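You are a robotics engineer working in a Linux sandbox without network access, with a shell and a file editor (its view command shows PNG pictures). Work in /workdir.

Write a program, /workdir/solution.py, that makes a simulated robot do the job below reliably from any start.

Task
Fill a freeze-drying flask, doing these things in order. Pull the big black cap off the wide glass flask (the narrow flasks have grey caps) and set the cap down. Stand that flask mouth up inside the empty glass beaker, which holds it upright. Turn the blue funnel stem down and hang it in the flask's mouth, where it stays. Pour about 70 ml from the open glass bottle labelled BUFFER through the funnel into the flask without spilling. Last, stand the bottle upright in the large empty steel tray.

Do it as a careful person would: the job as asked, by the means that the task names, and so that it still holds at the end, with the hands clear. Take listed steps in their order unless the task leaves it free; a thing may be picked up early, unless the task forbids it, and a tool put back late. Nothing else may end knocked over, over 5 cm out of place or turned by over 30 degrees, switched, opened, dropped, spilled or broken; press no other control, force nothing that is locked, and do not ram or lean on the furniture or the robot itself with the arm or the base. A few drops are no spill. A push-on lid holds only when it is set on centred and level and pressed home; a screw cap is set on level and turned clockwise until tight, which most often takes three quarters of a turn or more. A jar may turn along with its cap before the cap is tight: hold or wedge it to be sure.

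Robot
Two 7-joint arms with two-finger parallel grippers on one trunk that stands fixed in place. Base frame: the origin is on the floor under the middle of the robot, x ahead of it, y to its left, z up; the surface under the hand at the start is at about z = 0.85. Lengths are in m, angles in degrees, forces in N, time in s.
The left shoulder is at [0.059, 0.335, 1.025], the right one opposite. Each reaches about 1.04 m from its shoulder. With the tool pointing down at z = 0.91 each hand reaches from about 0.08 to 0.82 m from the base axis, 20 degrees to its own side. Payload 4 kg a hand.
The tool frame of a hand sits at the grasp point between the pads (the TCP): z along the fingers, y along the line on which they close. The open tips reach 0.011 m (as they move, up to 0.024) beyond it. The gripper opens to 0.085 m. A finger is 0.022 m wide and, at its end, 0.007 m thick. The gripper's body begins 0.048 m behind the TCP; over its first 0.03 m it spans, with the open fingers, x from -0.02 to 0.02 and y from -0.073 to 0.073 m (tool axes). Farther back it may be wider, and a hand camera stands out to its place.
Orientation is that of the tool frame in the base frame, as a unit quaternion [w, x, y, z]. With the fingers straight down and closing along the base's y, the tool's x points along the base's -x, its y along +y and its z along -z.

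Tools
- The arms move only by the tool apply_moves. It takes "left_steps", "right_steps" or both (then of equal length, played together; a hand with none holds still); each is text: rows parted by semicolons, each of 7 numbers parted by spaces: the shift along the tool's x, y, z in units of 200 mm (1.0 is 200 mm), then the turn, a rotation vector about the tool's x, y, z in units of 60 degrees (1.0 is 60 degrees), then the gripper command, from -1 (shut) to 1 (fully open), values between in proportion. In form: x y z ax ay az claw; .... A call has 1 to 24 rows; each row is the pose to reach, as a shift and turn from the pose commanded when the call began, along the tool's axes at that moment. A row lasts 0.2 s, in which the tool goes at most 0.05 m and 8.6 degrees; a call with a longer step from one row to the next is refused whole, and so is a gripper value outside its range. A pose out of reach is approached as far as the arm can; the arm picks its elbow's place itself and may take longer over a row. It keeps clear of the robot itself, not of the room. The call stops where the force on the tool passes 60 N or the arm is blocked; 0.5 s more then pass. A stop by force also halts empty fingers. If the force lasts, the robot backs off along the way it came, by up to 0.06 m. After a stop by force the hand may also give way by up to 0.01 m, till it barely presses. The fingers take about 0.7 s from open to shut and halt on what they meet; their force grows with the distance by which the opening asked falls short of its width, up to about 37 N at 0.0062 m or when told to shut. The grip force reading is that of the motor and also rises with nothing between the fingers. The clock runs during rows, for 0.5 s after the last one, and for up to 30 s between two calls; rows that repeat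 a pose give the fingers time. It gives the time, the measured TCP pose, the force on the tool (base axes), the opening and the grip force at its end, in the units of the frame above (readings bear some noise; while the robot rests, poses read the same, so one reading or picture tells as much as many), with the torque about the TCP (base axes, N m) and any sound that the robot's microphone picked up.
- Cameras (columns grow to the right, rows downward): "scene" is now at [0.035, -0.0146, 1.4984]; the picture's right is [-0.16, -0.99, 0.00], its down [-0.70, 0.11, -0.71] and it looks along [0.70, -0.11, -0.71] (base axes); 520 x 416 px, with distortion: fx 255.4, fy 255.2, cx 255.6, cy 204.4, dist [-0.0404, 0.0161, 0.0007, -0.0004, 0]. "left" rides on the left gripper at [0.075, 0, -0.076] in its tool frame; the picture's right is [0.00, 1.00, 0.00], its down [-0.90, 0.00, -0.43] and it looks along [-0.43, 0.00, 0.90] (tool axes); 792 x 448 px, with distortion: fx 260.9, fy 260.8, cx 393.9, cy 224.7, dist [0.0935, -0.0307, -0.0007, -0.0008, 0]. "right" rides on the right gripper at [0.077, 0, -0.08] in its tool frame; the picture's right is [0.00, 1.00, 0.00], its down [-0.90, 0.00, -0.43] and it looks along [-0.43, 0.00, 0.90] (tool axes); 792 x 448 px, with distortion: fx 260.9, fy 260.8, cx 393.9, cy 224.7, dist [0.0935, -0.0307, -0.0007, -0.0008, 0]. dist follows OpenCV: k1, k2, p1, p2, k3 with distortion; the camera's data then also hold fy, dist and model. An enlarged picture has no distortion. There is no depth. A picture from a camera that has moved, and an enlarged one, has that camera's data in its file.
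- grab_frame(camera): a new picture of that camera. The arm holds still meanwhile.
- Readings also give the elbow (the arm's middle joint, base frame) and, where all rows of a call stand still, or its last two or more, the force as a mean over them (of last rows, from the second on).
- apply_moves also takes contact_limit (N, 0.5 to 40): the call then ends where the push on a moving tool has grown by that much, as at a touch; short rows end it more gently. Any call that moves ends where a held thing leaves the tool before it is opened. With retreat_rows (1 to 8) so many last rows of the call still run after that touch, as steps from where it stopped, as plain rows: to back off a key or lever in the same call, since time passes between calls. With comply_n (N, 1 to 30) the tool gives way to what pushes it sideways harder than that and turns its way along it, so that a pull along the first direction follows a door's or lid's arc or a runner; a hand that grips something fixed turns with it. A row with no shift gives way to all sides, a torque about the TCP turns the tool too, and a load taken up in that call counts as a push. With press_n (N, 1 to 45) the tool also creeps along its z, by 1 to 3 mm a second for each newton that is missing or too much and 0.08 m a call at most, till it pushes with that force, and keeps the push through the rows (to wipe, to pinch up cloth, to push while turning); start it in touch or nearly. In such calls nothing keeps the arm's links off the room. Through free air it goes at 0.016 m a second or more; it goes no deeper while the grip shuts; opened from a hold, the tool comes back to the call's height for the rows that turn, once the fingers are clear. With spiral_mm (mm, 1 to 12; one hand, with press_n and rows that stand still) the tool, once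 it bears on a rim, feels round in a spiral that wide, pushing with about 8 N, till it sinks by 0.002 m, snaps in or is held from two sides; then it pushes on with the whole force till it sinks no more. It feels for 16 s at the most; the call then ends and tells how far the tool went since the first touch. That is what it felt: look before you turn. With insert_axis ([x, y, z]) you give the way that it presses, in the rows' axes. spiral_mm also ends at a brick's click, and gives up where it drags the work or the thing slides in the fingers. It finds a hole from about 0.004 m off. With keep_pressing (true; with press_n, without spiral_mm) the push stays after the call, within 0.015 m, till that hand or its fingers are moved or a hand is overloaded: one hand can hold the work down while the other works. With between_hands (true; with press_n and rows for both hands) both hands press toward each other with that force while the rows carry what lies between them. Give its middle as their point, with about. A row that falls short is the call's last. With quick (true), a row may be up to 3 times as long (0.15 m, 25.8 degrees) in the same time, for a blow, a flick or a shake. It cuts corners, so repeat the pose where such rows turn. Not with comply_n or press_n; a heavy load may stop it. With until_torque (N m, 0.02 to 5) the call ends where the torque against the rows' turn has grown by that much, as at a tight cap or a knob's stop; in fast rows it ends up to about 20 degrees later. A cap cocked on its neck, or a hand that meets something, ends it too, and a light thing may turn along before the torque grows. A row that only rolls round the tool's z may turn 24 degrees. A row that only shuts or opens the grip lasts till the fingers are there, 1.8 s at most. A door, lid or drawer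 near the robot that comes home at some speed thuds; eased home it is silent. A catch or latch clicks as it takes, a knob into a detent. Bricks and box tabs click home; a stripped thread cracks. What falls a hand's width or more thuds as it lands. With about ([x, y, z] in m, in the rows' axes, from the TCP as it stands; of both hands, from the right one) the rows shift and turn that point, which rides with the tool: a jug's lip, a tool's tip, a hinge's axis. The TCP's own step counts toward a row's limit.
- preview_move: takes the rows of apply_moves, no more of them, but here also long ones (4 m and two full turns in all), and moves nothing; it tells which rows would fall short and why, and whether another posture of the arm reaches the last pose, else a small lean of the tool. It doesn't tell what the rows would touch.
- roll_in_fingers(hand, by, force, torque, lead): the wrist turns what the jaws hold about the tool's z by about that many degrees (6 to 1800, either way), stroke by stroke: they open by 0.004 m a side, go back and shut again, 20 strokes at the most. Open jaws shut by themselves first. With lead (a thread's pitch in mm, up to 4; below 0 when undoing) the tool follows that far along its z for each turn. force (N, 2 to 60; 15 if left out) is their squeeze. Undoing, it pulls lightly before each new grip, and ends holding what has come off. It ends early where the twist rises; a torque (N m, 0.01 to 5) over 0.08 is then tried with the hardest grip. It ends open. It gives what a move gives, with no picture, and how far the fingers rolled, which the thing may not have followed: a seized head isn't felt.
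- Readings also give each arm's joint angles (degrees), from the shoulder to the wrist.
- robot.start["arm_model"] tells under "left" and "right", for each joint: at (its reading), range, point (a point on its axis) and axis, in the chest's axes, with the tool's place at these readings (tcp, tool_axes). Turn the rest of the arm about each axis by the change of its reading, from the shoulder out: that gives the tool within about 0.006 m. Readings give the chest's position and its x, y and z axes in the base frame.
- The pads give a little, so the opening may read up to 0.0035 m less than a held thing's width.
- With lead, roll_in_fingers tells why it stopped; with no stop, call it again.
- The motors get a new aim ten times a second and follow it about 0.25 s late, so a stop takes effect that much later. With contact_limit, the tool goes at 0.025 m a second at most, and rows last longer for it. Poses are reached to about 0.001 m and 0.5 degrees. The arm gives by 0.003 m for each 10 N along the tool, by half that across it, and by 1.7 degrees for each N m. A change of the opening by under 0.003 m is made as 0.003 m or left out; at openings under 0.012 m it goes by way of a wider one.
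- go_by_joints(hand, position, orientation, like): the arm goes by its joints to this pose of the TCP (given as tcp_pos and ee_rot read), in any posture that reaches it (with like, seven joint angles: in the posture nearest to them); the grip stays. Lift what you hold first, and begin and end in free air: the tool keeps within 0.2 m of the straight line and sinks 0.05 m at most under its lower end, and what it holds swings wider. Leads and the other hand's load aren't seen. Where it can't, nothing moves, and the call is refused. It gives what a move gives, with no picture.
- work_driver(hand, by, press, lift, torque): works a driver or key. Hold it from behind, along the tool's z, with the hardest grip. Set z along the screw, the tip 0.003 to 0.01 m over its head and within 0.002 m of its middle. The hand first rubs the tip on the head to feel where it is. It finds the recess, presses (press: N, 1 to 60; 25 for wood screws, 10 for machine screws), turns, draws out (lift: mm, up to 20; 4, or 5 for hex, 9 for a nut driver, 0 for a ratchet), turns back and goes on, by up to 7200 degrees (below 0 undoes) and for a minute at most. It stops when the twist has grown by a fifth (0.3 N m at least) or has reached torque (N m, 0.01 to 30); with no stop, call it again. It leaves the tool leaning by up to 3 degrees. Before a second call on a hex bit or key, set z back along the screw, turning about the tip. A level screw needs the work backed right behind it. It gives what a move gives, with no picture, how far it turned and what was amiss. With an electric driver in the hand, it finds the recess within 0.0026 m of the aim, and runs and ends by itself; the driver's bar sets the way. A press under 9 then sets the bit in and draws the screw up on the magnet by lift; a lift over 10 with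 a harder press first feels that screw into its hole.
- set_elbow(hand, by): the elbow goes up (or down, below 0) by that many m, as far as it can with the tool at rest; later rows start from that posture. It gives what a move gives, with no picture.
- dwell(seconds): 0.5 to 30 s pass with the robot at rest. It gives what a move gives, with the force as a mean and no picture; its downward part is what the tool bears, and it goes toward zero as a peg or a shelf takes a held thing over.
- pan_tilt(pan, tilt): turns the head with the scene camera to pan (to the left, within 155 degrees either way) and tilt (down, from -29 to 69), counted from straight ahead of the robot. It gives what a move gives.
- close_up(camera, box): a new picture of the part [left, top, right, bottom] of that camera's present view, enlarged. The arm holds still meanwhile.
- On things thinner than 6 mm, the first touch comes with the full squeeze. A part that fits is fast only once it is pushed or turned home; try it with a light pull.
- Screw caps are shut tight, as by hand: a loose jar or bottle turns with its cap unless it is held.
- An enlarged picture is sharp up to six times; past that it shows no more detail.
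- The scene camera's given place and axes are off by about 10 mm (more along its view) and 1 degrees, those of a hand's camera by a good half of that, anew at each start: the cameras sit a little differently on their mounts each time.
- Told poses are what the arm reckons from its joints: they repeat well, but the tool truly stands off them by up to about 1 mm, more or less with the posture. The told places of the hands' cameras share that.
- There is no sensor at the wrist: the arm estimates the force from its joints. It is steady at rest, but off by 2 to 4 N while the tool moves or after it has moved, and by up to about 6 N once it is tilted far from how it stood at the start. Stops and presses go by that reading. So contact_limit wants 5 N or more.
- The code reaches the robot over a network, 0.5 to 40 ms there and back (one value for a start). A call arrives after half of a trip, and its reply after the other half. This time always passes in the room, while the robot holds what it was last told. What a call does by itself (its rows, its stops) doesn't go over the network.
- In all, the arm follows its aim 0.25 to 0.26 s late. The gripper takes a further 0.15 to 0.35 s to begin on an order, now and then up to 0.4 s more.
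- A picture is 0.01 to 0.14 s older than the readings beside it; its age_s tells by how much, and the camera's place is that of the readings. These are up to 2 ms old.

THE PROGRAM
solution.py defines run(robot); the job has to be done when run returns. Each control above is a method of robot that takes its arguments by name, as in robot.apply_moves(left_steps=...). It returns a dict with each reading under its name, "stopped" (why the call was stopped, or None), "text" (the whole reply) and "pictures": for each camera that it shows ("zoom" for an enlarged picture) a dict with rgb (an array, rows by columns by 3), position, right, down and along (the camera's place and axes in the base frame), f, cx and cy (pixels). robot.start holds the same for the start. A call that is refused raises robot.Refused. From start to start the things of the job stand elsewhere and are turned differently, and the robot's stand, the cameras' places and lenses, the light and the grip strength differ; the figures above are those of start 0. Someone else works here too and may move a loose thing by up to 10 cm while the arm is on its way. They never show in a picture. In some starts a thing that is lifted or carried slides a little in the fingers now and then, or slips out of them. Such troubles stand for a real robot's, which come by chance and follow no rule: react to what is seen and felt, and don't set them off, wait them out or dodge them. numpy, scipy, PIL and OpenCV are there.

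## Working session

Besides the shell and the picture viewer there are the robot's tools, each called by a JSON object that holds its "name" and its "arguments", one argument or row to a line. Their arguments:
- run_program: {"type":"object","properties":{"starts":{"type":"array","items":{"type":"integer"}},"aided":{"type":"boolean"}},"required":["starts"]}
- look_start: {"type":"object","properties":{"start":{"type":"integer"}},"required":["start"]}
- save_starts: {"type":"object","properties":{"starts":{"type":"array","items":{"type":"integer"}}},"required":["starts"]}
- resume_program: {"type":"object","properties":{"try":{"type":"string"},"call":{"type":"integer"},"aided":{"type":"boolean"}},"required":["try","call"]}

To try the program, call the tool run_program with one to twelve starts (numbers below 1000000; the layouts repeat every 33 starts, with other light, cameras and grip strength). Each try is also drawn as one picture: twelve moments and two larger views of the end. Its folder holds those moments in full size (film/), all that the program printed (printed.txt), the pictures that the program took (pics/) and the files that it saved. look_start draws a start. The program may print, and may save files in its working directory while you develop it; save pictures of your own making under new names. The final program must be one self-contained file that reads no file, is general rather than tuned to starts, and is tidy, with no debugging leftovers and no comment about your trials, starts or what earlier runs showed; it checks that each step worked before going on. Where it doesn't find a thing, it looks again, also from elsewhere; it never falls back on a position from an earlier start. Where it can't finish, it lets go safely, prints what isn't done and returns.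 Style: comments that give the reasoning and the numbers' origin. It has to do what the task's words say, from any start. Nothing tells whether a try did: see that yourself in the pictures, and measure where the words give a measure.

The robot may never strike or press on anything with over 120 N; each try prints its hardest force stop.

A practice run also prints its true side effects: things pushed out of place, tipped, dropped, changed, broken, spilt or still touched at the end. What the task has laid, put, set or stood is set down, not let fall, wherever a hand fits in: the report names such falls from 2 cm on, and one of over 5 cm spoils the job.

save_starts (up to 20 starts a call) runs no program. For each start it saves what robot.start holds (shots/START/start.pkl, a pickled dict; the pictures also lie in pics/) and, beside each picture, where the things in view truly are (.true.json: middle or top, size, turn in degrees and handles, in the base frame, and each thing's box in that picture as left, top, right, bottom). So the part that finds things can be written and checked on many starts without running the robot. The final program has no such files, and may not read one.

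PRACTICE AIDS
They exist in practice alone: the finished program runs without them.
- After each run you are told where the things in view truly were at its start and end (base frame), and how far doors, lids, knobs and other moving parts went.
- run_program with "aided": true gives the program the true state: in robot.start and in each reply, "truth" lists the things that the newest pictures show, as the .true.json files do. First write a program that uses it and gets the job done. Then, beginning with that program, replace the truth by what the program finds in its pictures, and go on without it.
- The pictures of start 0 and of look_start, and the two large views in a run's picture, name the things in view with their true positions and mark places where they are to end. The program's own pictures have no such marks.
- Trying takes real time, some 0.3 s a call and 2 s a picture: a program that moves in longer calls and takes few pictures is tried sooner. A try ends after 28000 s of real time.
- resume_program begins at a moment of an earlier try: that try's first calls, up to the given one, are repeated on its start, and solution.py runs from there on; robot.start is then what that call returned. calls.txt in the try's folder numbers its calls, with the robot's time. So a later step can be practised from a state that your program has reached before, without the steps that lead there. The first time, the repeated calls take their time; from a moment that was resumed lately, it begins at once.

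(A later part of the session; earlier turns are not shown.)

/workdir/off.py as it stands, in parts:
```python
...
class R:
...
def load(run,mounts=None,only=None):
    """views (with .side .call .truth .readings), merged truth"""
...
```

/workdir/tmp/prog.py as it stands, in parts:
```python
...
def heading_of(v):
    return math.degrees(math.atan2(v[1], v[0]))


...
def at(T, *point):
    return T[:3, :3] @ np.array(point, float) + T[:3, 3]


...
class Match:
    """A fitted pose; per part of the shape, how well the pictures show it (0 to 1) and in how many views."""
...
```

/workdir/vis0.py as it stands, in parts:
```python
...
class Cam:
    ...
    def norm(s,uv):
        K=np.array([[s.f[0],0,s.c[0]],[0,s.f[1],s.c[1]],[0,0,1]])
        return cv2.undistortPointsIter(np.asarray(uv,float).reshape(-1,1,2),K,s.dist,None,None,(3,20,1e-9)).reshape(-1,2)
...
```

```bash
cd /workdir && sed -n 1,300p src/p6.py
```

```text
# ---------------------------------------------------------------- the amount in the flask

WANTED = 70.0
BORE = 0.0275                         # the flask's inner radius: its wall is 2 mm thick
# The bottle's wetted section is about 64 by 100 mm with its middle 65 mm from the lip, which
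# gives 7.3 ml a degree; with liquid still on its way from the last step, up to 9 arrive.
ML_PER_DEGREE, MOST_PER_DEGREE = 7.3, 9.0


def flask_volume(height):
    """The ml in the flask at a level over its foot: its bottom takes 3.5 mm and its rounding 8.6 ml."""
    return math.pi * BORE ** 2 * (height - 0.0035) * 1e6 - 8.6


def read_flask(before, now, foot):
    """The ml in the flask from two views from one place, or None where no level shows.

    In the difference of the pictures the liquid's surface is a disc, most often a dark one.  The
    level is where both its front and its back edge show; under 16 mm they are lost in the
    rounded bottom.
    """
    heights = np.arange(0.005, 0.07, 0.00025)
    facing = heading_of(before.eye - foot)
    arcs = BORE * np.array([[level(facing + side + a) for a in np.linspace(-55, 55, 51)] for side in (0, 180)])
    discs = []
    for aside in np.arange(-0.005, 0.0055, 0.001):    # the flask has this much play in the beaker
        edges = []
        for arc, sign in zip(arcs, (-1, 1)):
            points = foot + aside * level(facing + 90) + heights[:, None, None] * UP + arc
            change = now.sample('grey', now.pixels(points)) - before.sample('grey', before.pixels(points))
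            step = sign * 6.25 * gaussian_filter(change, (2.5, 2), order=(1, 0))
            # An edge has to show along 70 % of the arc, which glints, drops and shadows do not.
            edges.append(np.percentile(maximum_filter1d(np.maximum(step, -0.7 * step), 5, axis=0), 30, axis=1))
        # The meniscus lifts the back edge by up to 3 mm.
        discs.append(np.sqrt(gaussian_filter1d(edges[0], 2) * maximum_filter1d(edges[1], 25)))
    disc = np.max(discs, 0) * (heights > 0.016)
    if disc.max() < 0.055:            # twice what grain and shadows give in a dry flask
        return None
    # The 4 mm of glass in front, of index 1.47, make the edge seem lower than it is.
    height = heights[disc.argmax()]
    down = math.radians(90 - angle_between(before.eye - foot - UP * height, UP))
    return flask_volume(height + 0.004 * (math.tan(down) - math.tan(math.asin(math.sin(down) / 1.47))))


def stem_stays(before, now):
    """Whether the funnel's blue stem is where it was, in two views from one place."""
    stem = cv2.GaussianBlur(before.layers['blue'], (0, 0), 3) > np.median(before.layers['blue']) + 0.25
    return not stem.any() or np.mean(now.layers['blue'][stem] > np.median(now.layers['blue']) + 0.12) > 0.5


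# ---------------------------------------------------------------- the job

TRIES = 8                             # for each step
FUNNEL_SEAT = 0.055                   # the hung funnel's rim stands this far over the flask's
SPARE_SPOTS = dict.fromkeys(itertools.product((0.4, 0.48), (-0.45, -0.3, -0.15, 0, 0.15, 0.3, 0.45)), 0)
MOST_TILT = 108                       # beyond this, only some 6 ml in the bottle's shoulder are left


def require(condition, otherwise):
    if not condition:
        raise Trouble(otherwise)


class Job(Cell):
    """The steps.  Each raises Trouble where a check fails, and can take up from where that left it."""

    def __init__(self, robot):
        super().__init__(robot)
        self.tilt = 56.0                  # the farthest so far; up to 56 even a bottle three quarters full keeps all
        self.helper = None                # a hand that fetches something for the other
        self.levels = []                  # the readings of the flask, as (tilt, ml)

    def attempt(self, step, *arguments):
        """Do a step, and again after a trouble; tells whether it worked."""
        for self.troubles in range(TRIES):
            try:
                while self.doubted:
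                    self.hunt(self.doubted.pop())
                if self.helper:
                    self.clear_hand(self.helper)
                    self.helper = None
                step(*arguments)
                return True
            except (Trouble, self.robot.Refused) as trouble:
                print(f'Trouble: {trouble}.')
        return False

    def pick(self, arm, thing, grasps):
        """Take a thing off the bench.

        `grasps` gives the ways to take it as it lies: their costs by key, the path for a key
        (a far look, a near look, the grasp), the opening to come with and the width to expect.
        """
        def sits():                       # within half a pad's width of where it was gripped
            return self.gauge(arm, [self.look(arm)]) and np.linalg.norm((arm.hold @ inverse(hold))[:3, 3]) < 0.012

        choices, path, opening, width = grasps()
        self.park(self.other(arm))
        key = arm.reach(choices, lambda key: [*path(key), moved(path(key)[2], UP * 0.14)],
                        self.room(arm, thing, clutter=self.clutter.distance(thing.middle) > 0.03), opening)
        arm.set_opening(opening)
        self.confirm(thing, [self.look(arm)])
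        arm.slide(path(key)[1])
        self.confirm(thing, [self.look(arm)])
        _, near, grasp = path(key)
        if arm.slide(grasp, feel=8) and arm.grip(thing, width, thing.pose):
            hold, lay = arm.hold, thing.pose
            arm.shift(UP * 0.03, step=0.01)
            if sits():
                arm.rise()
                if sits():
                    return
            arm.slide(moved(grasp, -UP * 0.003), feel=5)      # put it back, to take it anew
            arm.release(opening)
            thing.pose = lay
        arm.slide(near)
        raise Trouble(f'the {arm.side} hand got no good hold of the {thing.name}')

    def take(self, arm, thing, grasps):
        """Pick a thing up.  If it is out of reach, the other hand takes it, to lay it nearer for the next try."""
        if thing.lost:
            self.hunt(thing)
        try:
            self.pick(arm, thing, grasps)
        except NoWay:
            if self.troubles and not self.other(arm).load:
                self.helper = self.other(arm)
                self.pick(self.helper, thing, grasps)
            raise

    def meet(self, grasp, opening, thing, width):
        """The right hand grips what the left holds.  `grasp` gives its pose and the way back from it."""
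        left, right = self.left, self.right

        def path(_=None):
            T, back = grasp()
            return [moved(T, back * 0.13), moved(T, back * 0.06), T]

        # The hands' places to each other are fixed by design; the room must be clear.
        right.reach({0: 0}, path, ([bench_up_to(TALLEST), MAST, *self.furniture], []))
        right.set_opening(opening)
        if all(self.gauge(left, [self.look(left), self.look(right)]) and right.slide(path()[leg], feel=8)
               for leg in (1, 2)):
            if right.grip(thing, width, left.load.pose @ pose([0, 0, CAP_SEAT * (thing is self.cap)])):
                return
        right.slide(path()[0])
        raise Trouble(f'the right hand could not take the {thing.name}')

    def aim(self, path, key, check, target):
        """From the path's first pose to its second, correcting for the goal and the hold as seen at both."""
        right, planned = self.right, path(key)[1]
        for _ in range(2):
            views = [self.look(self.left, target, 0.3), self.look(right)]
            check(views)
            require(self.gauge(right, views), f'the {right.load.name} is not seen in the hand')
            # A large correction needs a new plan.
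            require(steps_between(planned, path(key)[1], 0.03, 12) == 1, f'the {right.load.name} has slid in the hand')
            right.slide(path(key)[1])

    def set_down(self, arm, T, play=0.01):
        """Lower the load to a pose till it touches; tells whether that was within `play` of its height."""
        if arm.slide(moved(T, UP * (play + 0.002)), feel=6):
            arm.slide(moved(T, -UP * (play + 0.003)), step=0.004, feel=5)
        return abs((arm.pose - T)[2, 3]) < play

    def still_there(self, thing):
        """A last look from the left hand, before the right one lets go over a thing."""
        match = thing.settle(thing.pose, [self.look(self.left, thing.middle, 0.3)])
        near = np.linalg.norm(match.pose[:3, 3] - thing.place) < 0.012
        return match.cover[0] < 0.25 or (near and thing.glimpsed(match))

    def put_away(self, arm, spots=None):
        """Lay what a hand holds on a free one of the spots (x, y: cost), by default near the bench's edge."""
        thing, other = arm.load, self.other(arm)
        # In the way of lying in which the fingers come most nearly from above.
        rest = min((rest @ pose(axes=turn(UP, spin)) for rest in RESTS[thing.shape] for spin in range(0, 360, 15)),
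                   key=lambda rest: (rest @ inverse(arm.hold))[2, 2])

        def path(key):
            T = pose([*key[0], 0], turn(UP, key[1])) @ rest @ inverse(arm.hold)
            return [moved(T, UP * 0.18), moved(T, UP * 0.08), T, moved(backed(T, 0.05), UP * 0.04)]

        choices = {(spot, spin): cost for spin in range(0, 360, 15) for spot, cost in (spots or SPARE_SPOTS).items()}
        if not spots:                     # where the other hand can take it from
            choices = {key: 5 * (len(postures(other.side, path(key)[0])) < 8) for key in choices}
            self.park(other)
        key = arm.reach(choices, path, self.room(arm))
        self.confirm(None, [self.look(arm)])
        _, over, down, clear = path(key)
        arm.slide(over)
        # It may have slid in the fingers unseen, by as much as a pad is wide.
        require(self.set_down(arm, down, 0.022), f'the {thing.name} met something on its way down')
        arm.release(min(arm.gap + 0.025, 0.085))
        thing.rest = rest
        arm.slide(clear)
        if not thing.find([self.look(arm)], thing.pose):
            thing.lost = True
            self.hunt(thing)

    def clear_hand(self, arm):
        if arm.load:
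            self.put_away(arm)
        self.park(arm)

    # ---- flask and cap

    def flask_grasps(self):
        def path(pitch):
            # Across the flask's middle, leaning back toward its foot for reach, so that the
            # camera looks at the cap.  Under 55 degrees the palm would meet the glass.
            T = pose(at(self.flask.pose, 0, 0, 0.06), tool(heading_of(self.flask.axis), pitch))
            T = backed(T, np.interp(pitch, [55, 65], [0.007, 0.003]))
            return [backed(T, 0.18), backed(T, 0.07), T]

        # Open to 76 mm only: a narrow flask lies close beside it.
        return {pitch: abs(pitch - 67) / 10 for pitch in (55, 60, 65, 70, 80, 90, 100)}, path, 0.076, 0.059

    def cap_grasps(self):
        """Across its skirt from above, however it lies, with the finger tips clear of the bench."""
        def path(heading):
            T = pose(at(self.cap.pose, 0, 0, 0.01), tool(heading, 90))
            T[2, 3] = max(T[2, 3], TABLE + 0.024)
            return [backed(T, 0.18), backed(T, 0.08), T]

        headings = heading_of(self.cap.axis) + np.arange(0, 360, 30)
        return {h: 0 for h in headings if abs(level(h + 90) @ self.cap.axis) < 0.2}, path, 0.085, 0.069

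    def present_flask(self):
        """Have the flask in the left hand in front of the trunk, its mouth 50 degrees up toward the right."""
        left = self.left
        if self.right.load is self.flask:
            self.put_away(self.right)
        if left.load is not self.flask:
            self.take(left, self.flask, self.flask_grasps)
        left.go(pose([0.48, 0.05, 1.14], tool(-90, math.degrees(math.atan2(left.hold[0, 2], left.hold[2, 2])) - 50)))

    def on_flask(self, height, back):
        """The right hand's grasp at this height of the flask, 40 degrees off its axis.

        The camera then looks along the axis, and the hand can stand the load up at pitch 50.
        """
        axis = self.flask.axis
        over = unit(UP - axis * axis[2])
        fingers = -axis * math.cos(math.radians(40)) + over * math.sin(math.radians(40))
        return pose(at(self.flask.pose, 0, 0, height) - over * back, axes_of(fingers, UP))

    def pull_cap(self):
        left, right, flask, cap = self.left, self.right, self.flask, self.cap
        if flask.shape is FLASK:
            return
        self.present_flask()
        self.meet(lambda: (T := self.on_flask(0.155, 0), -T[:3, 2]), 0.06, cap, 0.036)
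        seated, self.sounds = right.pose, ''
        with contextlib.suppress(Trouble):                    # what came of the pull is checked next
            right.shift(flask.axis * 0.036, step=0.004)       # the skirt overlaps the neck by 11 mm
        flask.shape = FLASK
        if not (self.gauge(left, [self.look(left)]) or 'pop' in self.sounds):     # neither bare rim nor sound
            flask.shape = CAPPED_FLASK
            if right.load:
                right.slide(seated, feel=8)
            right.release(0.06)
            cap.pose, cap.lost = None, False
            right.slide(backed(right.pose, 0.13))
            raise Trouble('the cap did not come off')
        right.shift(flask.axis * 0.05)

    def put_cap(self):
        """Stand the cap on the bare corner of the cardboard, far from the bottle, where the hand needs room."""
        if not self.right.load and self.troubles < TRIES // 2:
            self.take(self.right, self.cap, self.cap_grasps)
        if self.right.load:
            spots = (at(self.sheet.pose, x, y, 0)[:2] for x in (0.06, 0.11, 0.16, 0.21) for y in (0.07, 0.13, 0.19))
            self.put_away(self.right, {tuple(spot): -min(np.linalg.norm(spot - self.bottle.place[:2]), 0.3) / 0.05
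                                       for spot in spots})
        else:
            print('The cap could not be picked up again; it stays where it fell.')

    def stand_flask(self):
        left, right, flask, beaker = self.left, self.right, self.flask, self.beaker

        def path(heading):
            T = right.placing(beaker.place + UP * 0.004, heading)     # the beaker's bottom is 4 mm thick
            return [moved(T, UP * 0.17), moved(T, UP * 0.11), T]

        if flask.lost and self.over_beaker(flask) and self.make_sure(self.see_flask, beaker.place + UP * 0.1):
            flask.base, flask.lost = beaker, False
        if flask.base is not beaker:
            if right.load is not flask or self.troubles == TRIES // 2:        # halfway, with a fresh grip
                self.present_flask()
                # By the neck alone: pads that touch its shoulder squeeze the flask out.
                self.meet(lambda: (self.on_flask(0.1285, 0.004), flask.axis), 0.075, flask, 0.052)
            if left.load:
                left.release()
                left.slide(backed(left.pose, 0.15))
            self.park(left)
            # The flask may swing between the pads.  With the right hand heading forward, the left
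            # camera can see that from the side.
            heading = right.reach({h: abs(h - 15) / 25 for h in range(-30, 151, 15)}, path, self.room(right, beaker))
```

```bash
cd /workdir && sed -n 300,540p src/p6.py; cat src/dev.py; cat mk.sh
```

```text
            heading = right.reach({h: abs(h - 15) / 25 for h in range(-30, 151, 15)}, path, self.room(right, beaker))
            self.watch(left, beaker.place + UP * 0.11, 30, heading)
            self.aim(path, heading, lambda views: self.confirm(beaker, views), beaker.place + UP * 0.14)
            require(self.set_down(right, path(heading)[2]) and self.still_there(beaker),
                    'the flask did not go into the beaker')
            right.release(0.075)
            flask.base = beaker
            right.shift(UP * 0.08)
        require(self.make_sure(self.see_flask, beaker.place + UP * 0.1), 'the flask is not seen in the beaker')

    def over_beaker(self, thing):
        return np.linalg.norm((thing.place - self.beaker.place)[:2]) < 0.03

    def see_flask(self, views):
        """Update the beaker and the flask that stands in it; tells whether the flask is there."""
        beaker, flask = self.beaker, self.flask
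        if not beaker.find(views, beaker.pose):
            return False
        # Only its rim is clear of the beaker's glass.
        match = fit(FLASK.parts[:1], pose(beaker.place + UP * 0.004), [view.of(flask) for view in views],
                    [0.003, 0.003, 0.0005, 0, 0, 0])
        if flask.seen(match):
            flask.pose = match.pose
        return flask.seen(match)

    # ---- funnel

    def on_wall(self, out, side=1):
        """The pinch of the funnel's wall on the side `out`, 6 mm in from the rim.

        Between the pads the wall comes to lie 32 degrees off the axis.
        """
        axis = self.funnel.axis
        out = unit(out - axis * (out @ axis))
        wall = axis * math.cos(math.radians(32)) - out * math.sin(math.radians(32))
        return pose(at(self.funnel.pose, 0, 0, 0.003) + out * 0.0555 + wall * 0.006,
                    axes_of(wall, side * np.cross(axis, out)))

    def funnel_grasps(self):
        """By the stem if it stands on its rim; else by its wall, which is high over whatever lies near."""
        funnel, tab = self.funnel, self.funnel.pose[:3, 0]

        def stem(key):
            T = pose(at(funnel.pose, 0, 0, 0.102), tool(*key))
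            return [moved(T, UP * 0.18), moved(T, UP * 0.07), T]

        def wall(key):
            T = self.on_wall(turn(funnel.axis, key[0]) @ UP, key[1])
            return [backed(T, 0.18), backed(T, 0.07), T]

        if funnel.axis[2] > 0.7:
            # The right hand will pinch the wall on the side of the tool's +y: the tab must be elsewhere.
            return {(heading, pitch): (90 - pitch) / 10 + 0.5 * (level(heading + 270) @ tab)
                    for heading in range(-180, 180, 15) for pitch in (90, 75, 60)
                    if angle_between(level(heading + 270), tab) > 60}, stem, 0.05, 0.018
        return {(spin, side): abs(spin) / 30 for spin in range(-60, 61, 15) for side in (1, -1)
                if angle_between(turn(funnel.axis, spin) @ UP, tab) > 40}, wall, 0.043, 0.008

    def pass_funnel(self):
        """Have the funnel in the right hand, pinched by its wall."""
        left, right, funnel = self.left, self.right, self.funnel
        if funnel.lost:
            self.hunt(funnel)
        if not (left.load or right.load):
            self.take(left if funnel.axis[2] > 0.7 else right, funnel, self.funnel_grasps)
        if not right.load:
            pitch = math.degrees(math.atan2(-left.hold[0, 2], -left.hold[2, 2]))      # that holds it level
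            left.go(pose([0.52, 0.16, 1.17], tool(-70, pitch)))
            self.meet(lambda: (T := self.on_wall(np.cross(UP, funnel.axis)), -T[:3, 2]), 0.043, funnel, 0.008)
        if left.load:
            left.release(0.05)
            left.slide(backed(left.pose, 0.1))
            self.gauge(right, [self.look(left), self.look(right)])
            left.slide(backed(left.pose, 0.05))

    def hang_funnel(self):
        left, right, funnel, flask, beaker = self.left, self.right, self.funnel, self.flask, self.beaker

        def path(heading):
            # It is let go 3 mm over its seat: pushed home, it would tip flask and beaker.
            T = right.placing(at(flask.pose, 0, 0, FLASK.height + FUNNEL_SEAT + 0.003), heading, -UP)
            return [moved(T, UP * 0.115), moved(T, UP * 0.08), T, backed(T, 0.06)]

        def check(views):
            self.confirm(beaker, views)
            require(self.see_flask(views), 'the flask is not seen in the beaker')

        if funnel.lost and self.over_beaker(funnel) and self.make_sure(self.see_funnel, beaker.place + UP * 0.13):
            return
        self.pass_funnel()
        self.park(left)
        heading = right.reach(dict.fromkeys(range(-90, 211, 15), 0), path, self.room(right, beaker, flask))
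        self.watch(left, beaker.place + UP * 0.13, 30, heading)
        self.aim(path, heading, check, beaker.place + UP * 0.17)
        right.slide(path(heading)[2], feel=6)
        require((right.pose - path(heading)[2])[2, 3] < 0.005 and self.still_there(beaker),
                'the funnel did not go into the flask')
        right.release(0.024)
        funnel.base = beaker
        right.slide(backed(right.pose, 0.06), step=0.01)
        if not self.make_sure(self.see_funnel, funnel.middle):
            funnel.base, funnel.lost = None, True
            raise Trouble('the funnel did not stay in the flask')

    def see_funnel(self, views):
        """Update the hung funnel; tells whether it sits in the flask's mouth."""
        funnel, mouth = self.funnel, at(self.flask.pose, 0, 0, FLASK.height)
        seated = pose(mouth + UP * FUNNEL_SEAT, axes_of(-UP, funnel.pose[:3, 0]))
        match = max((funnel.fit(T, views, [0.003, 0.003, 0.003, 5, 5, 0], pose(mouth)) for T in (funnel.pose, seated)),
                    key=lambda match: match.merit)
        if not funnel.seen(match, 0.8) or np.linalg.norm(at(match.pose, 0, 0, FUNNEL_SEAT) - mouth) > 0.014:
            return False
        funnel.adopt(match.pose, views)
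        funnel.base, funnel.lost = self.beaker, False
        return True

    # ---- bottle

    def bottle_grasps(self):
        def path(key):
            # At 54 mm, near the middle of its weight, and a little short of its axis for the palm's sake.
            back = level(key[0])
            T = pose(at(self.bottle.pose, 0, 0, 0.054) - 0.003 * back, tool(*key))
            return [moved(T, UP * 0.15 - back * 0.11), moved(T, UP * 0.04 - back * 0.075), T]

        return ({(heading, pitch): (pitch - 24) / 8 for heading in range(-75, 166, 15) for pitch in (24, 30, 36)},
                path, 0.085, 0.07)

    def take_bottle(self):
        if self.right.load is not self.bottle:
            self.take(self.right, self.bottle, self.bottle_grasps)

    def pouring(self, key, tilt):
        """The tool pose that has the bottle tilted over the funnel.

        `key` holds the fingers' heading, the way of the tilt from there, and extra height.  The lip
        closes in on the funnel as the bottle's belly swings up; the stream's arc takes up the last 18 mm.
        """
        heading, toward, extra = key
        way = level(heading + toward)
        lip = (self.funnel.place - way * np.interp(tilt, [0, 30, 50, 70], [0.115, 0.07, 0.025, 0.018])
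               + UP * (extra + np.interp(tilt, [0, 30, 50, 70, 85, 100], [0.125, 0.09, 0.064, 0.04, 0.026, 0.02])))
        upright = self.right.placing(-UP * BOTTLE.height - way * 0.0185, heading)
        return pose(lip, turn(np.cross(UP, way), tilt)) @ upright

    def pour(self):
        left, right = self.left, self.right

        def path(key):
            return [self.pouring(key, tilt) for tilt in (0, 30, 50, 70, 85, MOST_TILT)]

        def check():
            views = [self.look(left), self.look(right)]
            self.confirm(self.beaker, views)
            require(self.see_funnel(views), 'the funnel is not seen in the flask')
            require(self.gauge(right, views), 'the bottle is not seen in the hand')

        if min(self.amounts()) > WANTED - 6:          # a trouble came when it was all but done
            return
        require(self.tilt < MOST_TILT, f'the bottle gave only about {self.amounts()[-1]:.0f} ml')
        self.take_bottle()
        self.park(left)
        key = right.reach({(h, t, e): e / 0.01 + (90 - abs(t)) / 50 for h in range(-15, 151, 15)
                           for t in (90, 65, -65, -90) for e in (0, 0.01)}, path, self.room(right))
        self.watch(left, self.flask.place + UP * 0.03, 26)
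        check()
        try:
            right.slide(*path(key)[:3], degrees=4)
            check()
            self.dose(key)
        finally:
            # Back slowly at first, so that the stream breaks off over the funnel.
            tilt = angle_between(self.bottle.axis, UP)
            if right.load and tilt > 10:
                right.slide(self.pouring(key, tilt - 8), degrees=1.5)
                right.slide(*(self.pouring(key, t) for t in (85, 70, 50, 30, 0) if t < tilt - 8), degrees=4)

    def amounts(self):
        """What is in the flask by each of the last two readings, with what the bottle has given since."""
        return ([0, 0] + [ml + ML_PER_DEGREE * (self.tilt - tilt) for tilt, ml in self.levels])[-2:]

    def dose(self, key):
        """Tilt on in steps, each too small to overshoot, and read the flask after each.

        No single reading is trusted: the higher of the last two sets the step, and both must say enough.
        """
        left, right, foot = self.left, self.right, self.flask.place
        before = self.look(left, foot + UP * 0.035, 0.11)
        right.slide(*(self.pouring(key, t) for t in (70, 85, self.tilt - 2) if t <= self.tilt - 2), degrees=2)
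        while self.amounts()[1] < WANTED - 2.5 or self.amounts()[0] < WANTED - 12:
            require(self.tilt < MOST_TILT, 'the bottle is empty')
            self.tilt += float(np.clip((WANTED - max(self.amounts())) / MOST_PER_DEGREE, 0.4, 3.0))
            right.slide(self.pouring(key, self.tilt), degrees=1)
            # The stream takes some seconds to die down, which matters most near the end.
            self.note(self.robot.dwell(seconds=8 if self.levels else 4))
            now = self.look(left, foot + UP * 0.035, 0.11)
            require(stem_stays(before, now), 'the funnel has moved')
            amount = read_flask(before, now, foot)
            if amount is not None:
                self.levels.append((self.tilt, amount))

    def put_bottle(self):
        left, right, bottle, tray = self.left, self.right, self.bottle, self.tray

        def path(heading):
            T = right.placing(tray.place + UP * 0.001, heading)
            return [moved(T, UP * 0.18), moved(T, UP * 0.045), T, moved(T, UP * 0.04 - level(heading) * 0.075)]

        def stands_in_tray(views):
            if not (bottle.find(views, bottle.pose) and tray.find(views, tray.pose)):
                return False
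            # The tray's floor is 190 by 110 mm, and the bottle 70 mm wide.
            return (abs(at(inverse(tray.pose), *bottle.place)[:2]) < [0.062, 0.022]).all()

        self.take_bottle()
        self.park(left)
        heading = right.reach(dict.fromkeys(range(-75, 166, 15), 0), path, self.room(right, tray))
        self.watch(left, tray.place, 45, heading)
        self.aim(path, heading, lambda views: self.confirm(tray, views[:1]), tray.place + UP * 0.06)
        require(self.set_down(right, path(heading)[2]) and self.still_there(tray), 'the bottle missed the tray')
        right.release()
        right.slide(path(heading)[3], step=0.01)
        require(self.make_sure(stands_in_tray, tray.place), 'the bottle does not stand well in the tray')


def run(robot):
    job = Job(robot)
    steps = [(job.survey, 'finding the things'), (job.pull_cap, 'pulling the cap off'),
             (job.put_cap, 'setting the cap down'), (job.stand_flask, 'standing the flask in the beaker'),
             (job.hang_funnel, 'hanging the funnel in the flask'), (job.pour, 'pouring 70 ml'),
             (job.put_bottle, 'standing the bottle in the tray')]
    while steps and job.attempt(steps[0][0]):
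        del steps[0]
    job.doubted.clear()
    for arm in (job.right, job.left):
        if not job.attempt(job.clear_hand, arm):
            print(f'The {arm.side} hand could not be taken clear.')
    if steps:
        print('Not done:', '; '.join(name for _, name in steps))
    else:
        print(f'Done; the flask holds about {job.amounts()[-1]:.0f} ml.')


# ---- development wrapper (not part of the final program)
import pickle as _pickle, time as _time, traceback as _tb
np.set_printoptions(precision=4, suppress=True, linewidth=200)
_LOG = []
_TRUTH = {}; _REF = []
class _Spy:
    def __init__(s, robot): s._r = robot; s.last = robot.start; s._t(robot.start)
    def _t(s, r):
        for t in r.get('truth') or []:
            if 'centre' in t: _TRUTH[t['name']] = t
    def __getattr__(s, k):
        f = getattr(s._r, k)
        if k in ('start', 'Refused'): return f
        def g(**kw):
            try: r = f(**kw)
            except s._r.Refused as e:
                _REF.append(dict(n=len(_LOG), joints=s.last.get(kw.get('hand', 'left') + '_joint angles'), why=str(e), **kw)); k == 'go_by_joints' or print('  REFUSED', k, str(e)[:150]); raise
            s._t(r)
            if 'left_tcp_pos' in r: s.last = r
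            _LOG.append(dict(call=k, kw=kw, reply={a: b for a, b in r.items() if a not in ('pictures', 'arm_model')},
                             pictures={a: {x: (cv2.imencode('.png', y)[1] if x == 'rgb' else y) for x, y in b.items()} for a, b in (r.get('pictures') or {}).items()}))
            if r.get('stopped') and 'contact_limit' not in kw: print('  STOPPED', len(_LOG), k, r['stopped'])
            if r.get('heard') not in (None, '', 'pop'): print('  heard', len(_LOG), r['heard'])
            return r
        return g
_run = run
def run(robot):
    t0 = _time.time(); c0 = _time.process_time()
    try: _run(_Spy(robot))
    except Exception: print(_tb.format_exc()[-1500:])
    finally:
        _LOG[0].update(refused=_REF, start=robot.start)
        _pickle.dump(_LOG, open('log.pkl', 'wb')); print('real %.0f cpu %.0f calls %d refused %d' % (_time.time() - t0, _time.process_time() - c0, len(_LOG), len(_REF)))
_FITS = []
_fit, _look = fit, Cell.look
_NAMES = {id(v.parts[0]): k for k, v in list(globals().items()) if isinstance(v, Shape)}
def fit(parts, T, views, *a, **k):
    m = _fit(parts, T, views, *a, **k)
    if 0 < len(views) < 6 and id(parts[0]) in _NAMES:
        import sys
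        _FITS.append(dict(n=len(_LOG), name=_NAMES[id(parts[0])], nparts=len(parts), by='<'.join(sys._getframe(k).f_code.co_name[:7] for k in (2, 3, 4)), T0=T, T=m.pose, scores=m.scores, cover=m.cover, views=[v.call for v in views]))
    return m
def _looked(self, arm, *a, **k):
    v = _look(self, arm, *a, **k); v.call = len(_LOG); _LOG[-1]['mounts'] = dict(left=self.left.mount, right=self.right.mount); _LOG[0]['fits'] = _FITS
    return v
Cell.look = _looked

def _trace(cls, name):
    f = getattr(cls, name)
    def g(self, *a, **k):
        r = f(self, *a, **k)
        if not r and r is not None or name == 'hunt': print(f'  [{len(_LOG)} {name} {getattr(a[0], "name", getattr(a[0], "side", "")) if a else ""} {r}]', end='')
        return r
    setattr(cls, name, g)
for _n in ('hunt', 'make_sure', 'gauge', 'set_down', 'still_there', 'see_flask', 'see_funnel'): _trace(Job, _n)
_trace(Arm, 'grip')

_init = Trouble.__init__
def _ti(self, m): _init(self, f'{m} @{len(_LOG)}')
Trouble.__init__ = _ti
_read = read_flask
def read_flask(*a):
    r = _read(*a)
    if r is not None: print('%d:%.0f' % (len(_LOG), r), end=' ')
    return r
cat src/p[1-9].py > tmp/prog.py; if [ "$1" = final ]; then cp tmp/prog.py solution.py; else cat tmp/prog.py src/dev.py $1 > solution.py; fi; python -m py_compile solution.py; wc -l solution.py
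```

```bash
cd /workdir && ls runs | tail -20; cat show.py; cat t_g.py t_g2.py; cat runs/019_23*/printed.txt
```

```text
018_start14
018_start15
018_start16
018_start17
018_start6
018_start7
018_start8
018_start9
019_start18
019_start19
019_start20
019_start21
019_start22
019_start23
019_start24
019_start25
019_start26
019_start27
019_start28
019_start29
"""show.py run [from to]: list calls and fits;  show.py run -f i j k: overlay fits;  show.py run -p calls: pictures"""
from off import *
run=sys.argv[1]; run=run if '_' in run else os.path.basename(glob.glob(f'runs/{run}_*')[0])
L=pickle.load(open(f'runs/{run}/log.pkl','rb')); F=L[0].get('fits',[]); M=[e['mounts'] for e in L if 'mounts' in e]; M=M[-1] if M else None
TN={'FLASK':('wide glass flask',.0595),'CAPPED_FLASK':('wide glass flask',.0595),'CAP':('black flask cap',.027),'BEAKER':('lab beaker',.0475),'BOTTLE':('lab bottle',.068),'TRAY':('steel instrument tray',.011),'FUNNEL':('funnel',.0625)}
a=sys.argv[2:]
if a and a[0] in('-f','-p'):
    size=int(os.environ.get('S',400)); ims=[]
    for i in map(int,a[1:]):
        if a[0]=='-p':
            v=load(run,M,[i])[0][0]; im=bgr(v); k=size*(1.0 if v.zoom else 2.0)/im.shape[1]; im=cv2.resize(im,None,fx=k,fy=k,interpolation=cv2.INTER_AREA if k<1 else cv2.INTER_CUBIC); cv2.putText(im,str(i),(3,13),0,.45,(0,255,255),1); ims.append(im); continue
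        f=F[i]; sh=getattr(P,f['name'])
        for v in load(run,M,f['views'])[0]:
            px=[[v.pixels(carry(T,p.seen_from(at(inverse(T),*v.eye))[0])) for p in sh.parts[:f['nparts']]] for T in(f['T0'],f['T'])]
            allp=np.vstack(px[1]); H,W=v.rgb.shape[:2]; allp=np.clip(allp,0,[W,H]); c=(allp.max(0)+allp.min(0))/2; h=max((allp.max(0)-allp.min(0)).max()*.65,30); k=size/2/h
            A=np.array([[k,0,size/2-k*c[0]],[0,k,size/2-k*c[1]]]); im=cv2.warpAffine(bgr(v),A,(size,size),flags=cv2.INTER_CUBIC)
            if os.environ.get('G'): im=(255*(im/255)**float(os.environ['G'])).astype(np.uint8)
            for pp,col in zip(px,((0,0,255),(0,255,0))):
                q=np.vstack(pp); fr=v.sample('free',q[None])[0]>.99
                dots(im,q[fr]@A[:,:2].T+A[:,2],col,r=14 if col[1] else 8)
                if col[1]: dots(im,q[~fr]@A[:,:2].T+A[:,2],(0,200,255),r=10)
            cv2.putText(im,f"f{i} c{v.call} {v.side} {f['scores'].round(2)}",(3,13),0,.45,(0,255,255),1); ims.append(im)
    grid(ims,min(len(ims),int(os.environ.get('C',4 if a[0]=='-f' else 2))))
else:
    lo,hi=(int(a[0]),int(a[1])) if len(a)>1 else (0,9999); only='-o' in a; truth={}
    for i,e in enumerate(L,1):
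        r=e['reply']; kw=e['kw']
        for t in r.get('truth') or []:
            if 'centre' in t: truth[t['name']]=t
        if not lo<=i<=hi: continue
        if 'left_tcp_pos' in r and not only:
            s=kw.get('hand') or ('left' if 'left_steps' in kw else 'right')
            print(i,e['call'][:5],s[0],'t%.0f'%r['time'],np.round(r[s+'_tcp_pos'],3),'g%.4f'%r[s+'_finger_gap'],'F',np.round(r[s+'_force']).astype(int),r.get('stopped') and r['stopped'][:40] or '',r.get('heard') or '')
        mine=[(j,f) for j,f in enumerate(F) if f['n']==i]; groups={}
        for j,f in mine: groups.setdefault((f['name'],f['by']),[]).append((j,f))
        keep=[]
        for g in groups.values():
            if len(g)>3 and '-a' not in a: g=g[:1]*(len(g)>20)+g[-1:]*(len(g)==5)+sorted(g,key=lambda jf:-Match(None,jf[1]['scores'],jf[1]['cover']).merit)[:1+(len(g)>20)]
            keep+=[j for j,_ in g]
        for j,f in mine:
            if j in keep:
                nm,z=TN.get(f['name'],('',0)); c=at(f['T'],0,0,z); d=(c-at(f['T0'],0,0,z))*1000
                err=np.round((c-truth[nm]['centre'])*1000,1) if nm in truth else ''
                print(f"   f{j}",f['name'],f['by'],f['views'],'s',f['scores'].round(2),'c',f['cover'].round(1),'d',d.round(1),'%.1f°'%angle_between(f['T'][:3,2],f['T0'][:3,2]),'err',err)
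from off import *
TN={'FLASK':('wide glass flask',.0595),'CAPPED_FLASK':('wide glass flask',.0595),'CAP':('black flask cap',.027),'BOTTLE':('lab bottle',.068),'FUNNEL':('funnel',.0625)}
name=sys.argv[1]
for run in sys.argv[2:]:
    try: L=pickle.load(open(f'{run}/log.pkl','rb'))
    except: continue
    F=L[0].get('fits',[]); seen=set(); o=[]
    for f in F:
        if f['name']==name and 'gauge' in f['by'] and f['n'] not in seen:
            seen.add(f['n']); nm,z=TN[name]; t=[t for e in L[:f['n']] for t in e['reply'].get('truth') or [] if t['name']==nm and 'centre' in t]
            err=np.linalg.norm(at(f['T'],0,0,z)-t[-1]['centre'])*1000 if t else -1
            o.append('%d:%s/%s e%.0f'%(f['n'],','.join('%.0f'%(100*s) for s in f['scores']),','.join('%.1f'%s for s in f['cover']),err))
    print(run[5:],*o[:9],sep=' | ')
from off import *
import time
TN={'FLASK':('wide glass flask',.0595),'CAPPED_FLASK':('wide glass flask',.0595),'CAP':('black flask cap',.027),'BOTTLE':('lab bottle',.068),'FUNNEL':('funnel',.0625)}
for a in sys.argv[1:]:
    run,name,ns=a.split(':'); L=pickle.load(open(f'runs/{run}/log.pkl','rb')); M=[e['mounts'] for e in L if 'mounts' in e][-1]; F=L[0]['fits']
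    for n in map(int,ns.split(',')):
        f=[f for f in F if f['n']==n and f['name']==name and 'gauge' in f['by']][0]; V,T=load(run,M,f['views']); v=V[-1]; tool_=v.tool; hold=inverse(tool_)@f['T0']; th=Thing('',getattr(P,name),None)
        nm,z=TN[name]; tr=np.array(v.truth[nm]['centre']); t0=time.time()
        ms=[th.fit(tool_@nudge([x,0,zz,0,s,0])@hold,V,CLAMPED,tool_) for x in (0,-.014,.014,-.028,.028) for zz in (0,-.014,.014,-.028,.028) for s in np.radians([0,-15,15,-30,30])]
        d=lambda m:'%.2f s%s c%s e%.0f t%.0f'%(m.merit,m.scores.round(2),m.cover.round(1),np.linalg.norm(at(m.pose,0,0,z)-tr)*1000,angle_between(m.pose[:3,2],UP))
        S=sorted(ms,key=lambda m:-m.merit); bad=[m for m in S if np.linalg.norm(at(m.pose,0,0,z)-tr)>.012]
        print(run,n,'tilt',v.truth[nm]['tilt'],'| h0',d(ms[0]),'| best',d(S[0]),'| bad',d(bad[0]),'%.0fs'%(time.time()-t0))cat: 'runs/019_23*/printed.txt': No such file or directory
```

```bash
cd /workdir && cat runs/019_start23/printed.txt | cut -c1-1500; python t_g.py BOTTLE runs/018_* runs/019_* | cut -c1-330
```

```text
Trouble: the right hand got no good hold of the bottle @158.
Trouble: the right hand got no good hold of the bottle @172.
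Trouble: the right hand got no good hold of the bottle @186.
Trouble: the right hand got no good hold of the bottle @200.
256:31 259:49 262:61 265:65 268:69   [286 set_down right False]Trouble: the bottle missed the tray @286.
  [302 set_down right False]Trouble: the bottle missed the tray @302.
Trouble: the bottle has slid in the hand @315.
  [328 set_down right False]Trouble: the bottle missed the tray @328.
  [341 set_down right False]Trouble: the bottle missed the tray @341.
  [354 set_down right False]Trouble: the bottle missed the tray @354.
  [367 set_down right False]Trouble: the bottle missed the tray @367.
  [381 set_down right False]Trouble: the bottle missed the tray @381.
  [390 set_down right False]Trouble: the bottle met something on its way down @390.
  [397 set_down right False]Trouble: the bottle met something on its way down @397.
  [403 set_down right False]Trouble: the bottle met something on its way down @403.
  [410 set_down right False]Trouble: the bottle met something on its way down @410.
  [416 set_down right False]Trouble: the bottle met something on its way down @416.
  [422 set_down right False]Trouble: the bottle met something on its way down @422.
  [428 set_down right False]Trouble: the bottle met something on its way down @428.
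  [434 set_down right False]Trouble: the bottle met something on its way down @434.
The right hand could not be taken clear.
Not done: standing the bottle in the tray
real 1502 cpu 321 calls 434 refused 27
018_start10 | 173:51,40/1.0,0.8 e1 | 175:47,40/1.0,0.7 e2 | 180:54,32/1.0,0.9 e1 | 183:42,47/1.3,0.5 e1 | 226:57,50/1.0,0.7 e2 | 229:51,51/1.4,1.0 e1
018_start11
018_start12 | 172:59,34/1.0,0.7 e2 | 174:57,44/1.0,0.7 e2 | 179:52,46/1.0,1.1 e1 | 182:38,43/1.5,0.8 e1 | 232:56,27/1.0,0.8 e1 | 235:69,38/2.0,1.1 e2
018_start13 | 176:53,48/1.0,0.7 e3 | 178:55,41/1.0,0.7 e1 | 183:52,52/0.9,0.8 e2 | 186:57,46/1.0,0.8 e1 | 225:45,45/1.0,0.8 e1 | 228:48,47/1.2,1.0 e1
018_start15 | 171:66,40/1.0,0.7 e0 | 173:68,38/1.0,0.7 e1 | 179:64,40/0.8,0.6 e3 | 182:39,44/1.4,1.0 e1 | 234:56,43/1.0,0.7 e2 | 237:39,37/2.0,1.2 e2
018_start16 | 171:41,32/1.0,0.7 e1 | 173:35,28/1.0,0.7 e2 | 177:36,45/0.6,0.8 e5 | 180:44,29/1.0,0.8 e4 | 220:33,49/1.0,0.7 e3 | 223:36,53/1.1,1.1 e3
018_start17
018_start6
018_start7 | 158:47,28/1.0,0.7 e1 | 160:52,41/1.0,0.7 e2 | 164:47,37/0.9,0.8 e2 | 167:65,47/1.0,0.7 e1 | 215:60,41/1.0,0.7 e2 | 218:24,49/1.2,1.1 e4
018_start8 | 160:54,50/1.0,0.7 e1 | 162:56,41/1.0,0.7 e1 | 166:56,41/0.9,0.9 e1 | 169:54,31/1.0,0.9 e2 | 209:36,42/0.8,0.8 e1 | 212:41,48/1.0,0.8 e2
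018_start9 | 160:67,32/1.0,0.7 e0 | 162:66,31/1.0,0.8 e2 | 168:73,19/0.8,0.7 e1 | 171:46,37/1.5,1.1 e3 | 199:57,54/1.0,0.8 e4 | 202:55,40/1.1,1.1 e2
019_start18
019_start19
019_start20
019_start21
019_start22
019_start23
019_start24
019_start25
019_start26
019_start27
019_start28
019_start29
```

```bash
cd /workdir && python - <<'E'
from off import *
for run in sorted(glob.glob('runs/01[89]_*')):
    try: L=pickle.load(open(f'{run}/log.pkl','rb'))
    except: continue
    F=L[0].get('fits',[])
    g=[f for f in F if f['name']=='BOTTLE' and 'gauge' in f['by']]
    if not g: print(run,'none'); continue
    f=g[0]; n=f['n']
    r=[e['reply'] for e in L[:n] if 'right_tcp_pos' in e['reply']][-1]
    w,x,y,z=r['right_ee_rot']; R=Rotation.from_quat([x,y,z,w]).as_matrix()
    print(run[5:],n,'pitch %.0f heading %.0f'%(np.degrees(np.arcsin(-R[2,2])),heading_of(R[:,2])),np.round(r['right_tcp_pos'],3),f['scores'].round(2),f['cover'].round(2))
E
```

```text
018_start10 173 pitch 24 heading -60 [ 0.623 -0.45   0.933] [0.51 0.4 ] [1.   0.76]
runs/018_start11 none
018_start12 172 pitch 24 heading -60 [ 0.525 -0.39   0.934] [0.59 0.34] [1.   0.71]
018_start13 176 pitch 24 heading 90 [ 0.531 -0.066  0.934] [0.53 0.48] [1.  0.7]
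018_start15 171 pitch 24 heading -15 [ 0.739 -0.264  0.933] [0.66 0.4 ] [1.   0.66]
018_start16 171 pitch 24 heading 60 [ 0.546 -0.341  0.934] [0.41 0.32] [1.   0.74]
runs/018_start17 none
runs/018_start6 none
018_start7 158 pitch 24 heading 60 [ 0.485 -0.431  0.934] [0.47 0.28] [1.  0.7]
018_start8 160 pitch 24 heading 75 [ 0.516 -0.213  0.933] [0.54 0.5 ] [1.   0.74]
018_start9 160 pitch 24 heading -75 [ 0.525 -0.449  0.934] [0.67 0.32] [1.   0.73]
runs/019_start18 none
runs/019_start19 none
runs/019_start20 none
runs/019_start21 none
runs/019_start22 none
runs/019_start23 none
runs/019_start24 none
runs/019_start25 none
runs/019_start26 none
runs/019_start27 none
runs/019_start28 none
runs/019_start29 none
```

```bash
cd /workdir && cat off.py; python - <<'E'
from off import *
for run in sorted(glob.glob('runs/019_*')):
    try: L=pickle.load(open(f'{run}/log.pkl','rb'))
    except: continue
    F=L[0].get('fits',[])
    g=[f for f in F if f['name']=='BOTTLE' and 'best_of' in f['by']]
    if not g: print(run,'none',set(f['by'] for f in F)); continue
    ns=sorted(set(f['n'] for f in g)); n=ns[0]
    r=[e['reply'] for e in L[:n] if 'right_tcp_pos' in e['reply']][-1]
    w,x,y,z=r['right_ee_rot']; R=Rotation.from_quat([x,y,z,w]).as_matrix()
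    o=[]
    for n in ns[:7]:
        f=max([f for f in g if f['n']==n],key=lambda f:Match(None,f['scores'],f['cover']).merit)
        t=[t for e in L[:n] for t in e['reply'].get('truth') or [] if t['name']=='lab bottle' and 'centre' in t]
        o.append('%d:%s/%s e%.0f'%(n,','.join('%.0f'%(100*s) for s in f['scores']),','.join('%.1f'%s for s in f['cover']),np.linalg.norm(at(f['T'],0,0,.068)-t[-1]['centre'])*1000))
    print(run[9:],'p%.0f h%.0f'%(np.degrees(np.arcsin(-R[2,2])),heading_of(R[:,2])),*o,sep=' | ')
E
```

```text
"""offline access to logged runs"""
import sys,pickle,glob,numpy as np,cv2,math,os
sys.path.insert(0,'/workdir/tmp')
os.system('cat /workdir/src/p[1-9].py > /workdir/tmp/prog.py')
import prog as P
from prog import *
np.set_printoptions(precision=4,suppress=True,linewidth=200)
class R:
    Refused=Exception
    def __init__(s,start): s.start=start
    def grab_frame(s,camera): return {'pictures':{camera:s.pic}}
    def close_up(s,camera,box): return {'pictures':{'zoom':s.pic}}
def load(run,mounts=None,only=None):
    """views (with .side .call .truth .readings), merged truth"""
    L=pickle.load(open(f'/workdir/runs/{run}/log.pkl','rb')); rb=R(L[0]['reply']); cell=Cell(rb); V=[]; truth={}
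    if mounts: cell.left.mount,cell.right.mount=mounts['left'],mounts['right']
    for i,e in enumerate(L):
        if 'left_tcp_pos' in e['reply']: cell.readings=e['reply']
        for t in e['reply'].get('truth') or []:
            if 'centre' in t: truth[t['name']]=t
        if e['call'] in('grab_frame','close_up') and (only is None or i+1 in only):
            pic=dict(list(e['pictures'].values())[0]); pic['rgb']=cv2.imdecode(pic['rgb'],1); rb.pic=pic
            arm=getattr(cell,e['kw']['camera']); v=cell.look(arm); v.side=arm.side; v.call=i+1; v.truth=dict(truth); v.readings=cell.readings; v.tool=arm.pose; v.gap=arm.gap; v.zoom=e['call']=='close_up'; V.append(v)
    return V,truth
def bgr(v): return v.rgb[...,::-1].copy()
def dots(im,px,col=(0,255,0),k=1,r=8):
    for q in np.reshape(px,(-1,2)):
        if abs(q).max()<5000: cv2.circle(im,tuple((((q+.5)*k-.5)*16).round().astype(int)),r,col,-1,cv2.LINE_AA,4)
def grid(ims,cols,out='/workdir/tmp/s.png'):
    H=max(i.shape[0] for i in ims); W=max(i.shape[1] for i in ims)
    ims=[np.pad(i,((0,H-i.shape[0]),(0,W-i.shape[1]),(0,0))) for i in ims]
    while len(ims)%cols: ims.append(ims[0]*0)
    cv2.imwrite(out,np.vstack([np.hstack(ims[i:i+cols]) for i in range(0,len(ims),cols)]))
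start18 | p24 h90 | 219:49,49/1.0,0.8 e1 | 221:70,55/1.0,0.7 e2 | 225:58,51/0.9,0.9 e2 | 228:53,38/1.4,0.9 e2 | 281:50,51/1.0,0.8 e2 | 284:51,43/1.2,1.2 e2
start19 | p24 h75 | 166:59,51/1.0,0.7 e1 | 168:56,54/1.0,0.7 e2 | 172:52,42/1.0,0.8 e2 | 175:65,36/1.0,0.8 e1 | 233:48,50/1.0,0.8 e2 | 236:46,45/1.0,0.9 e3
start20 | p24 h60 | 170:60,42/1.0,0.6 e2 | 172:55,38/1.0,0.6 e2 | 176:62,49/0.9,0.8 e2 | 179:46,37/1.6,1.1 e2 | 231:67,37/1.0,0.7 e1 | 234:66,31/1.7,1.2 e3
start21 | p24 h45 | 191:43,37/1.0,0.7 e1 | 193:57,34/1.0,0.8 e0 | 201:31,53/2.0,1.5 e1 | 222:67,47/0.9,0.8 e1 | 225:63,48/1.2,0.7 e3 | 281:73,48/1.0,0.5 e1 | 284:81,38/1.0,0.6 e1
start22 | p24 h45 | 171:55,39/1.0,0.8 e2 | 173:55,38/1.0,0.8 e1 | 178:62,50/1.0,0.8 e2 | 181:56,34/1.0,0.7 e2 | 244:55,34/0.9,0.7 e2 | 247:64,47/1.0,0.9 e2
start23 | p24 h-16 | 154:44,17/1.0,0.5 e28 | 168:48,15/1.0,0.5 e28 | 182:48,15/1.0,0.5 e28 | 196:48,18/1.0,0.5 e28 | 210:40,35/0.5,0.8 e1 | 212:38,35/0.5,0.8 e1 | 218:43,14/1.0,0.6 e28
start24 | p24 h60 | 166:56,39/1.0,0.7 e2 | 168:64,38/1.0,0.6 e1 | 173:42,41/1.6,1.1 e1 | 176:55,36/1.0,0.7 e2 | 231:45,51/1.0,0.7 e3 | 234:59,26/1.1,0.8 e1
start25 | p24 h105 | 156:56,33/1.0,0.8 e1 | 158:57,42/1.0,0.8 e2 | 162:52,38/1.0,0.9 e2 | 165:52,44/1.0,0.8 e2 | 227:50,35/1.0,0.8 e2 | 230:39,48/1.9,1.4 e1
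start26 | p24 h90 | 153:63,40/1.0,0.7 e2 | 155:57,37/1.0,0.7 e2 | 163:57,51/0.9,0.8 e2 | 166:57,36/1.0,0.8 e1 | 218:57,50/1.0,0.7 e2 | 221:56,47/1.6,1.2 e2
start27 | p24 h60 | 153:40,41/1.0,0.8 e1 | 155:54,47/1.0,0.7 e1 | 161:62,47/1.0,0.9 e0 | 164:56,34/1.0,0.7 e1 | 222:69,44/1.0,0.4 e0 | 225:77,56/1.0,0.5 e1
start28 | p24 h75 | 169:54,39/1.0,0.7 e3 | 171:56,39/1.0,0.7 e3 | 175:63,35/0.8,0.8 e0 | 178:39,45/1.3,1.1 e4 | 236:46,53/1.0,0.8 e1 | 239:47,50/2.0,1.2 e2
start29 | p24 h90 | 155:42,44/1.0,0.6 e4 | 157:49,38/1.0,0.6 e2 | 165:52,47/1.0,0.7 e2 | 168:51,37/1.0,0.7 e1 | 231:40,39/1.0,0.6 e3 | 234:48,47/1.2,1.0 e1
```

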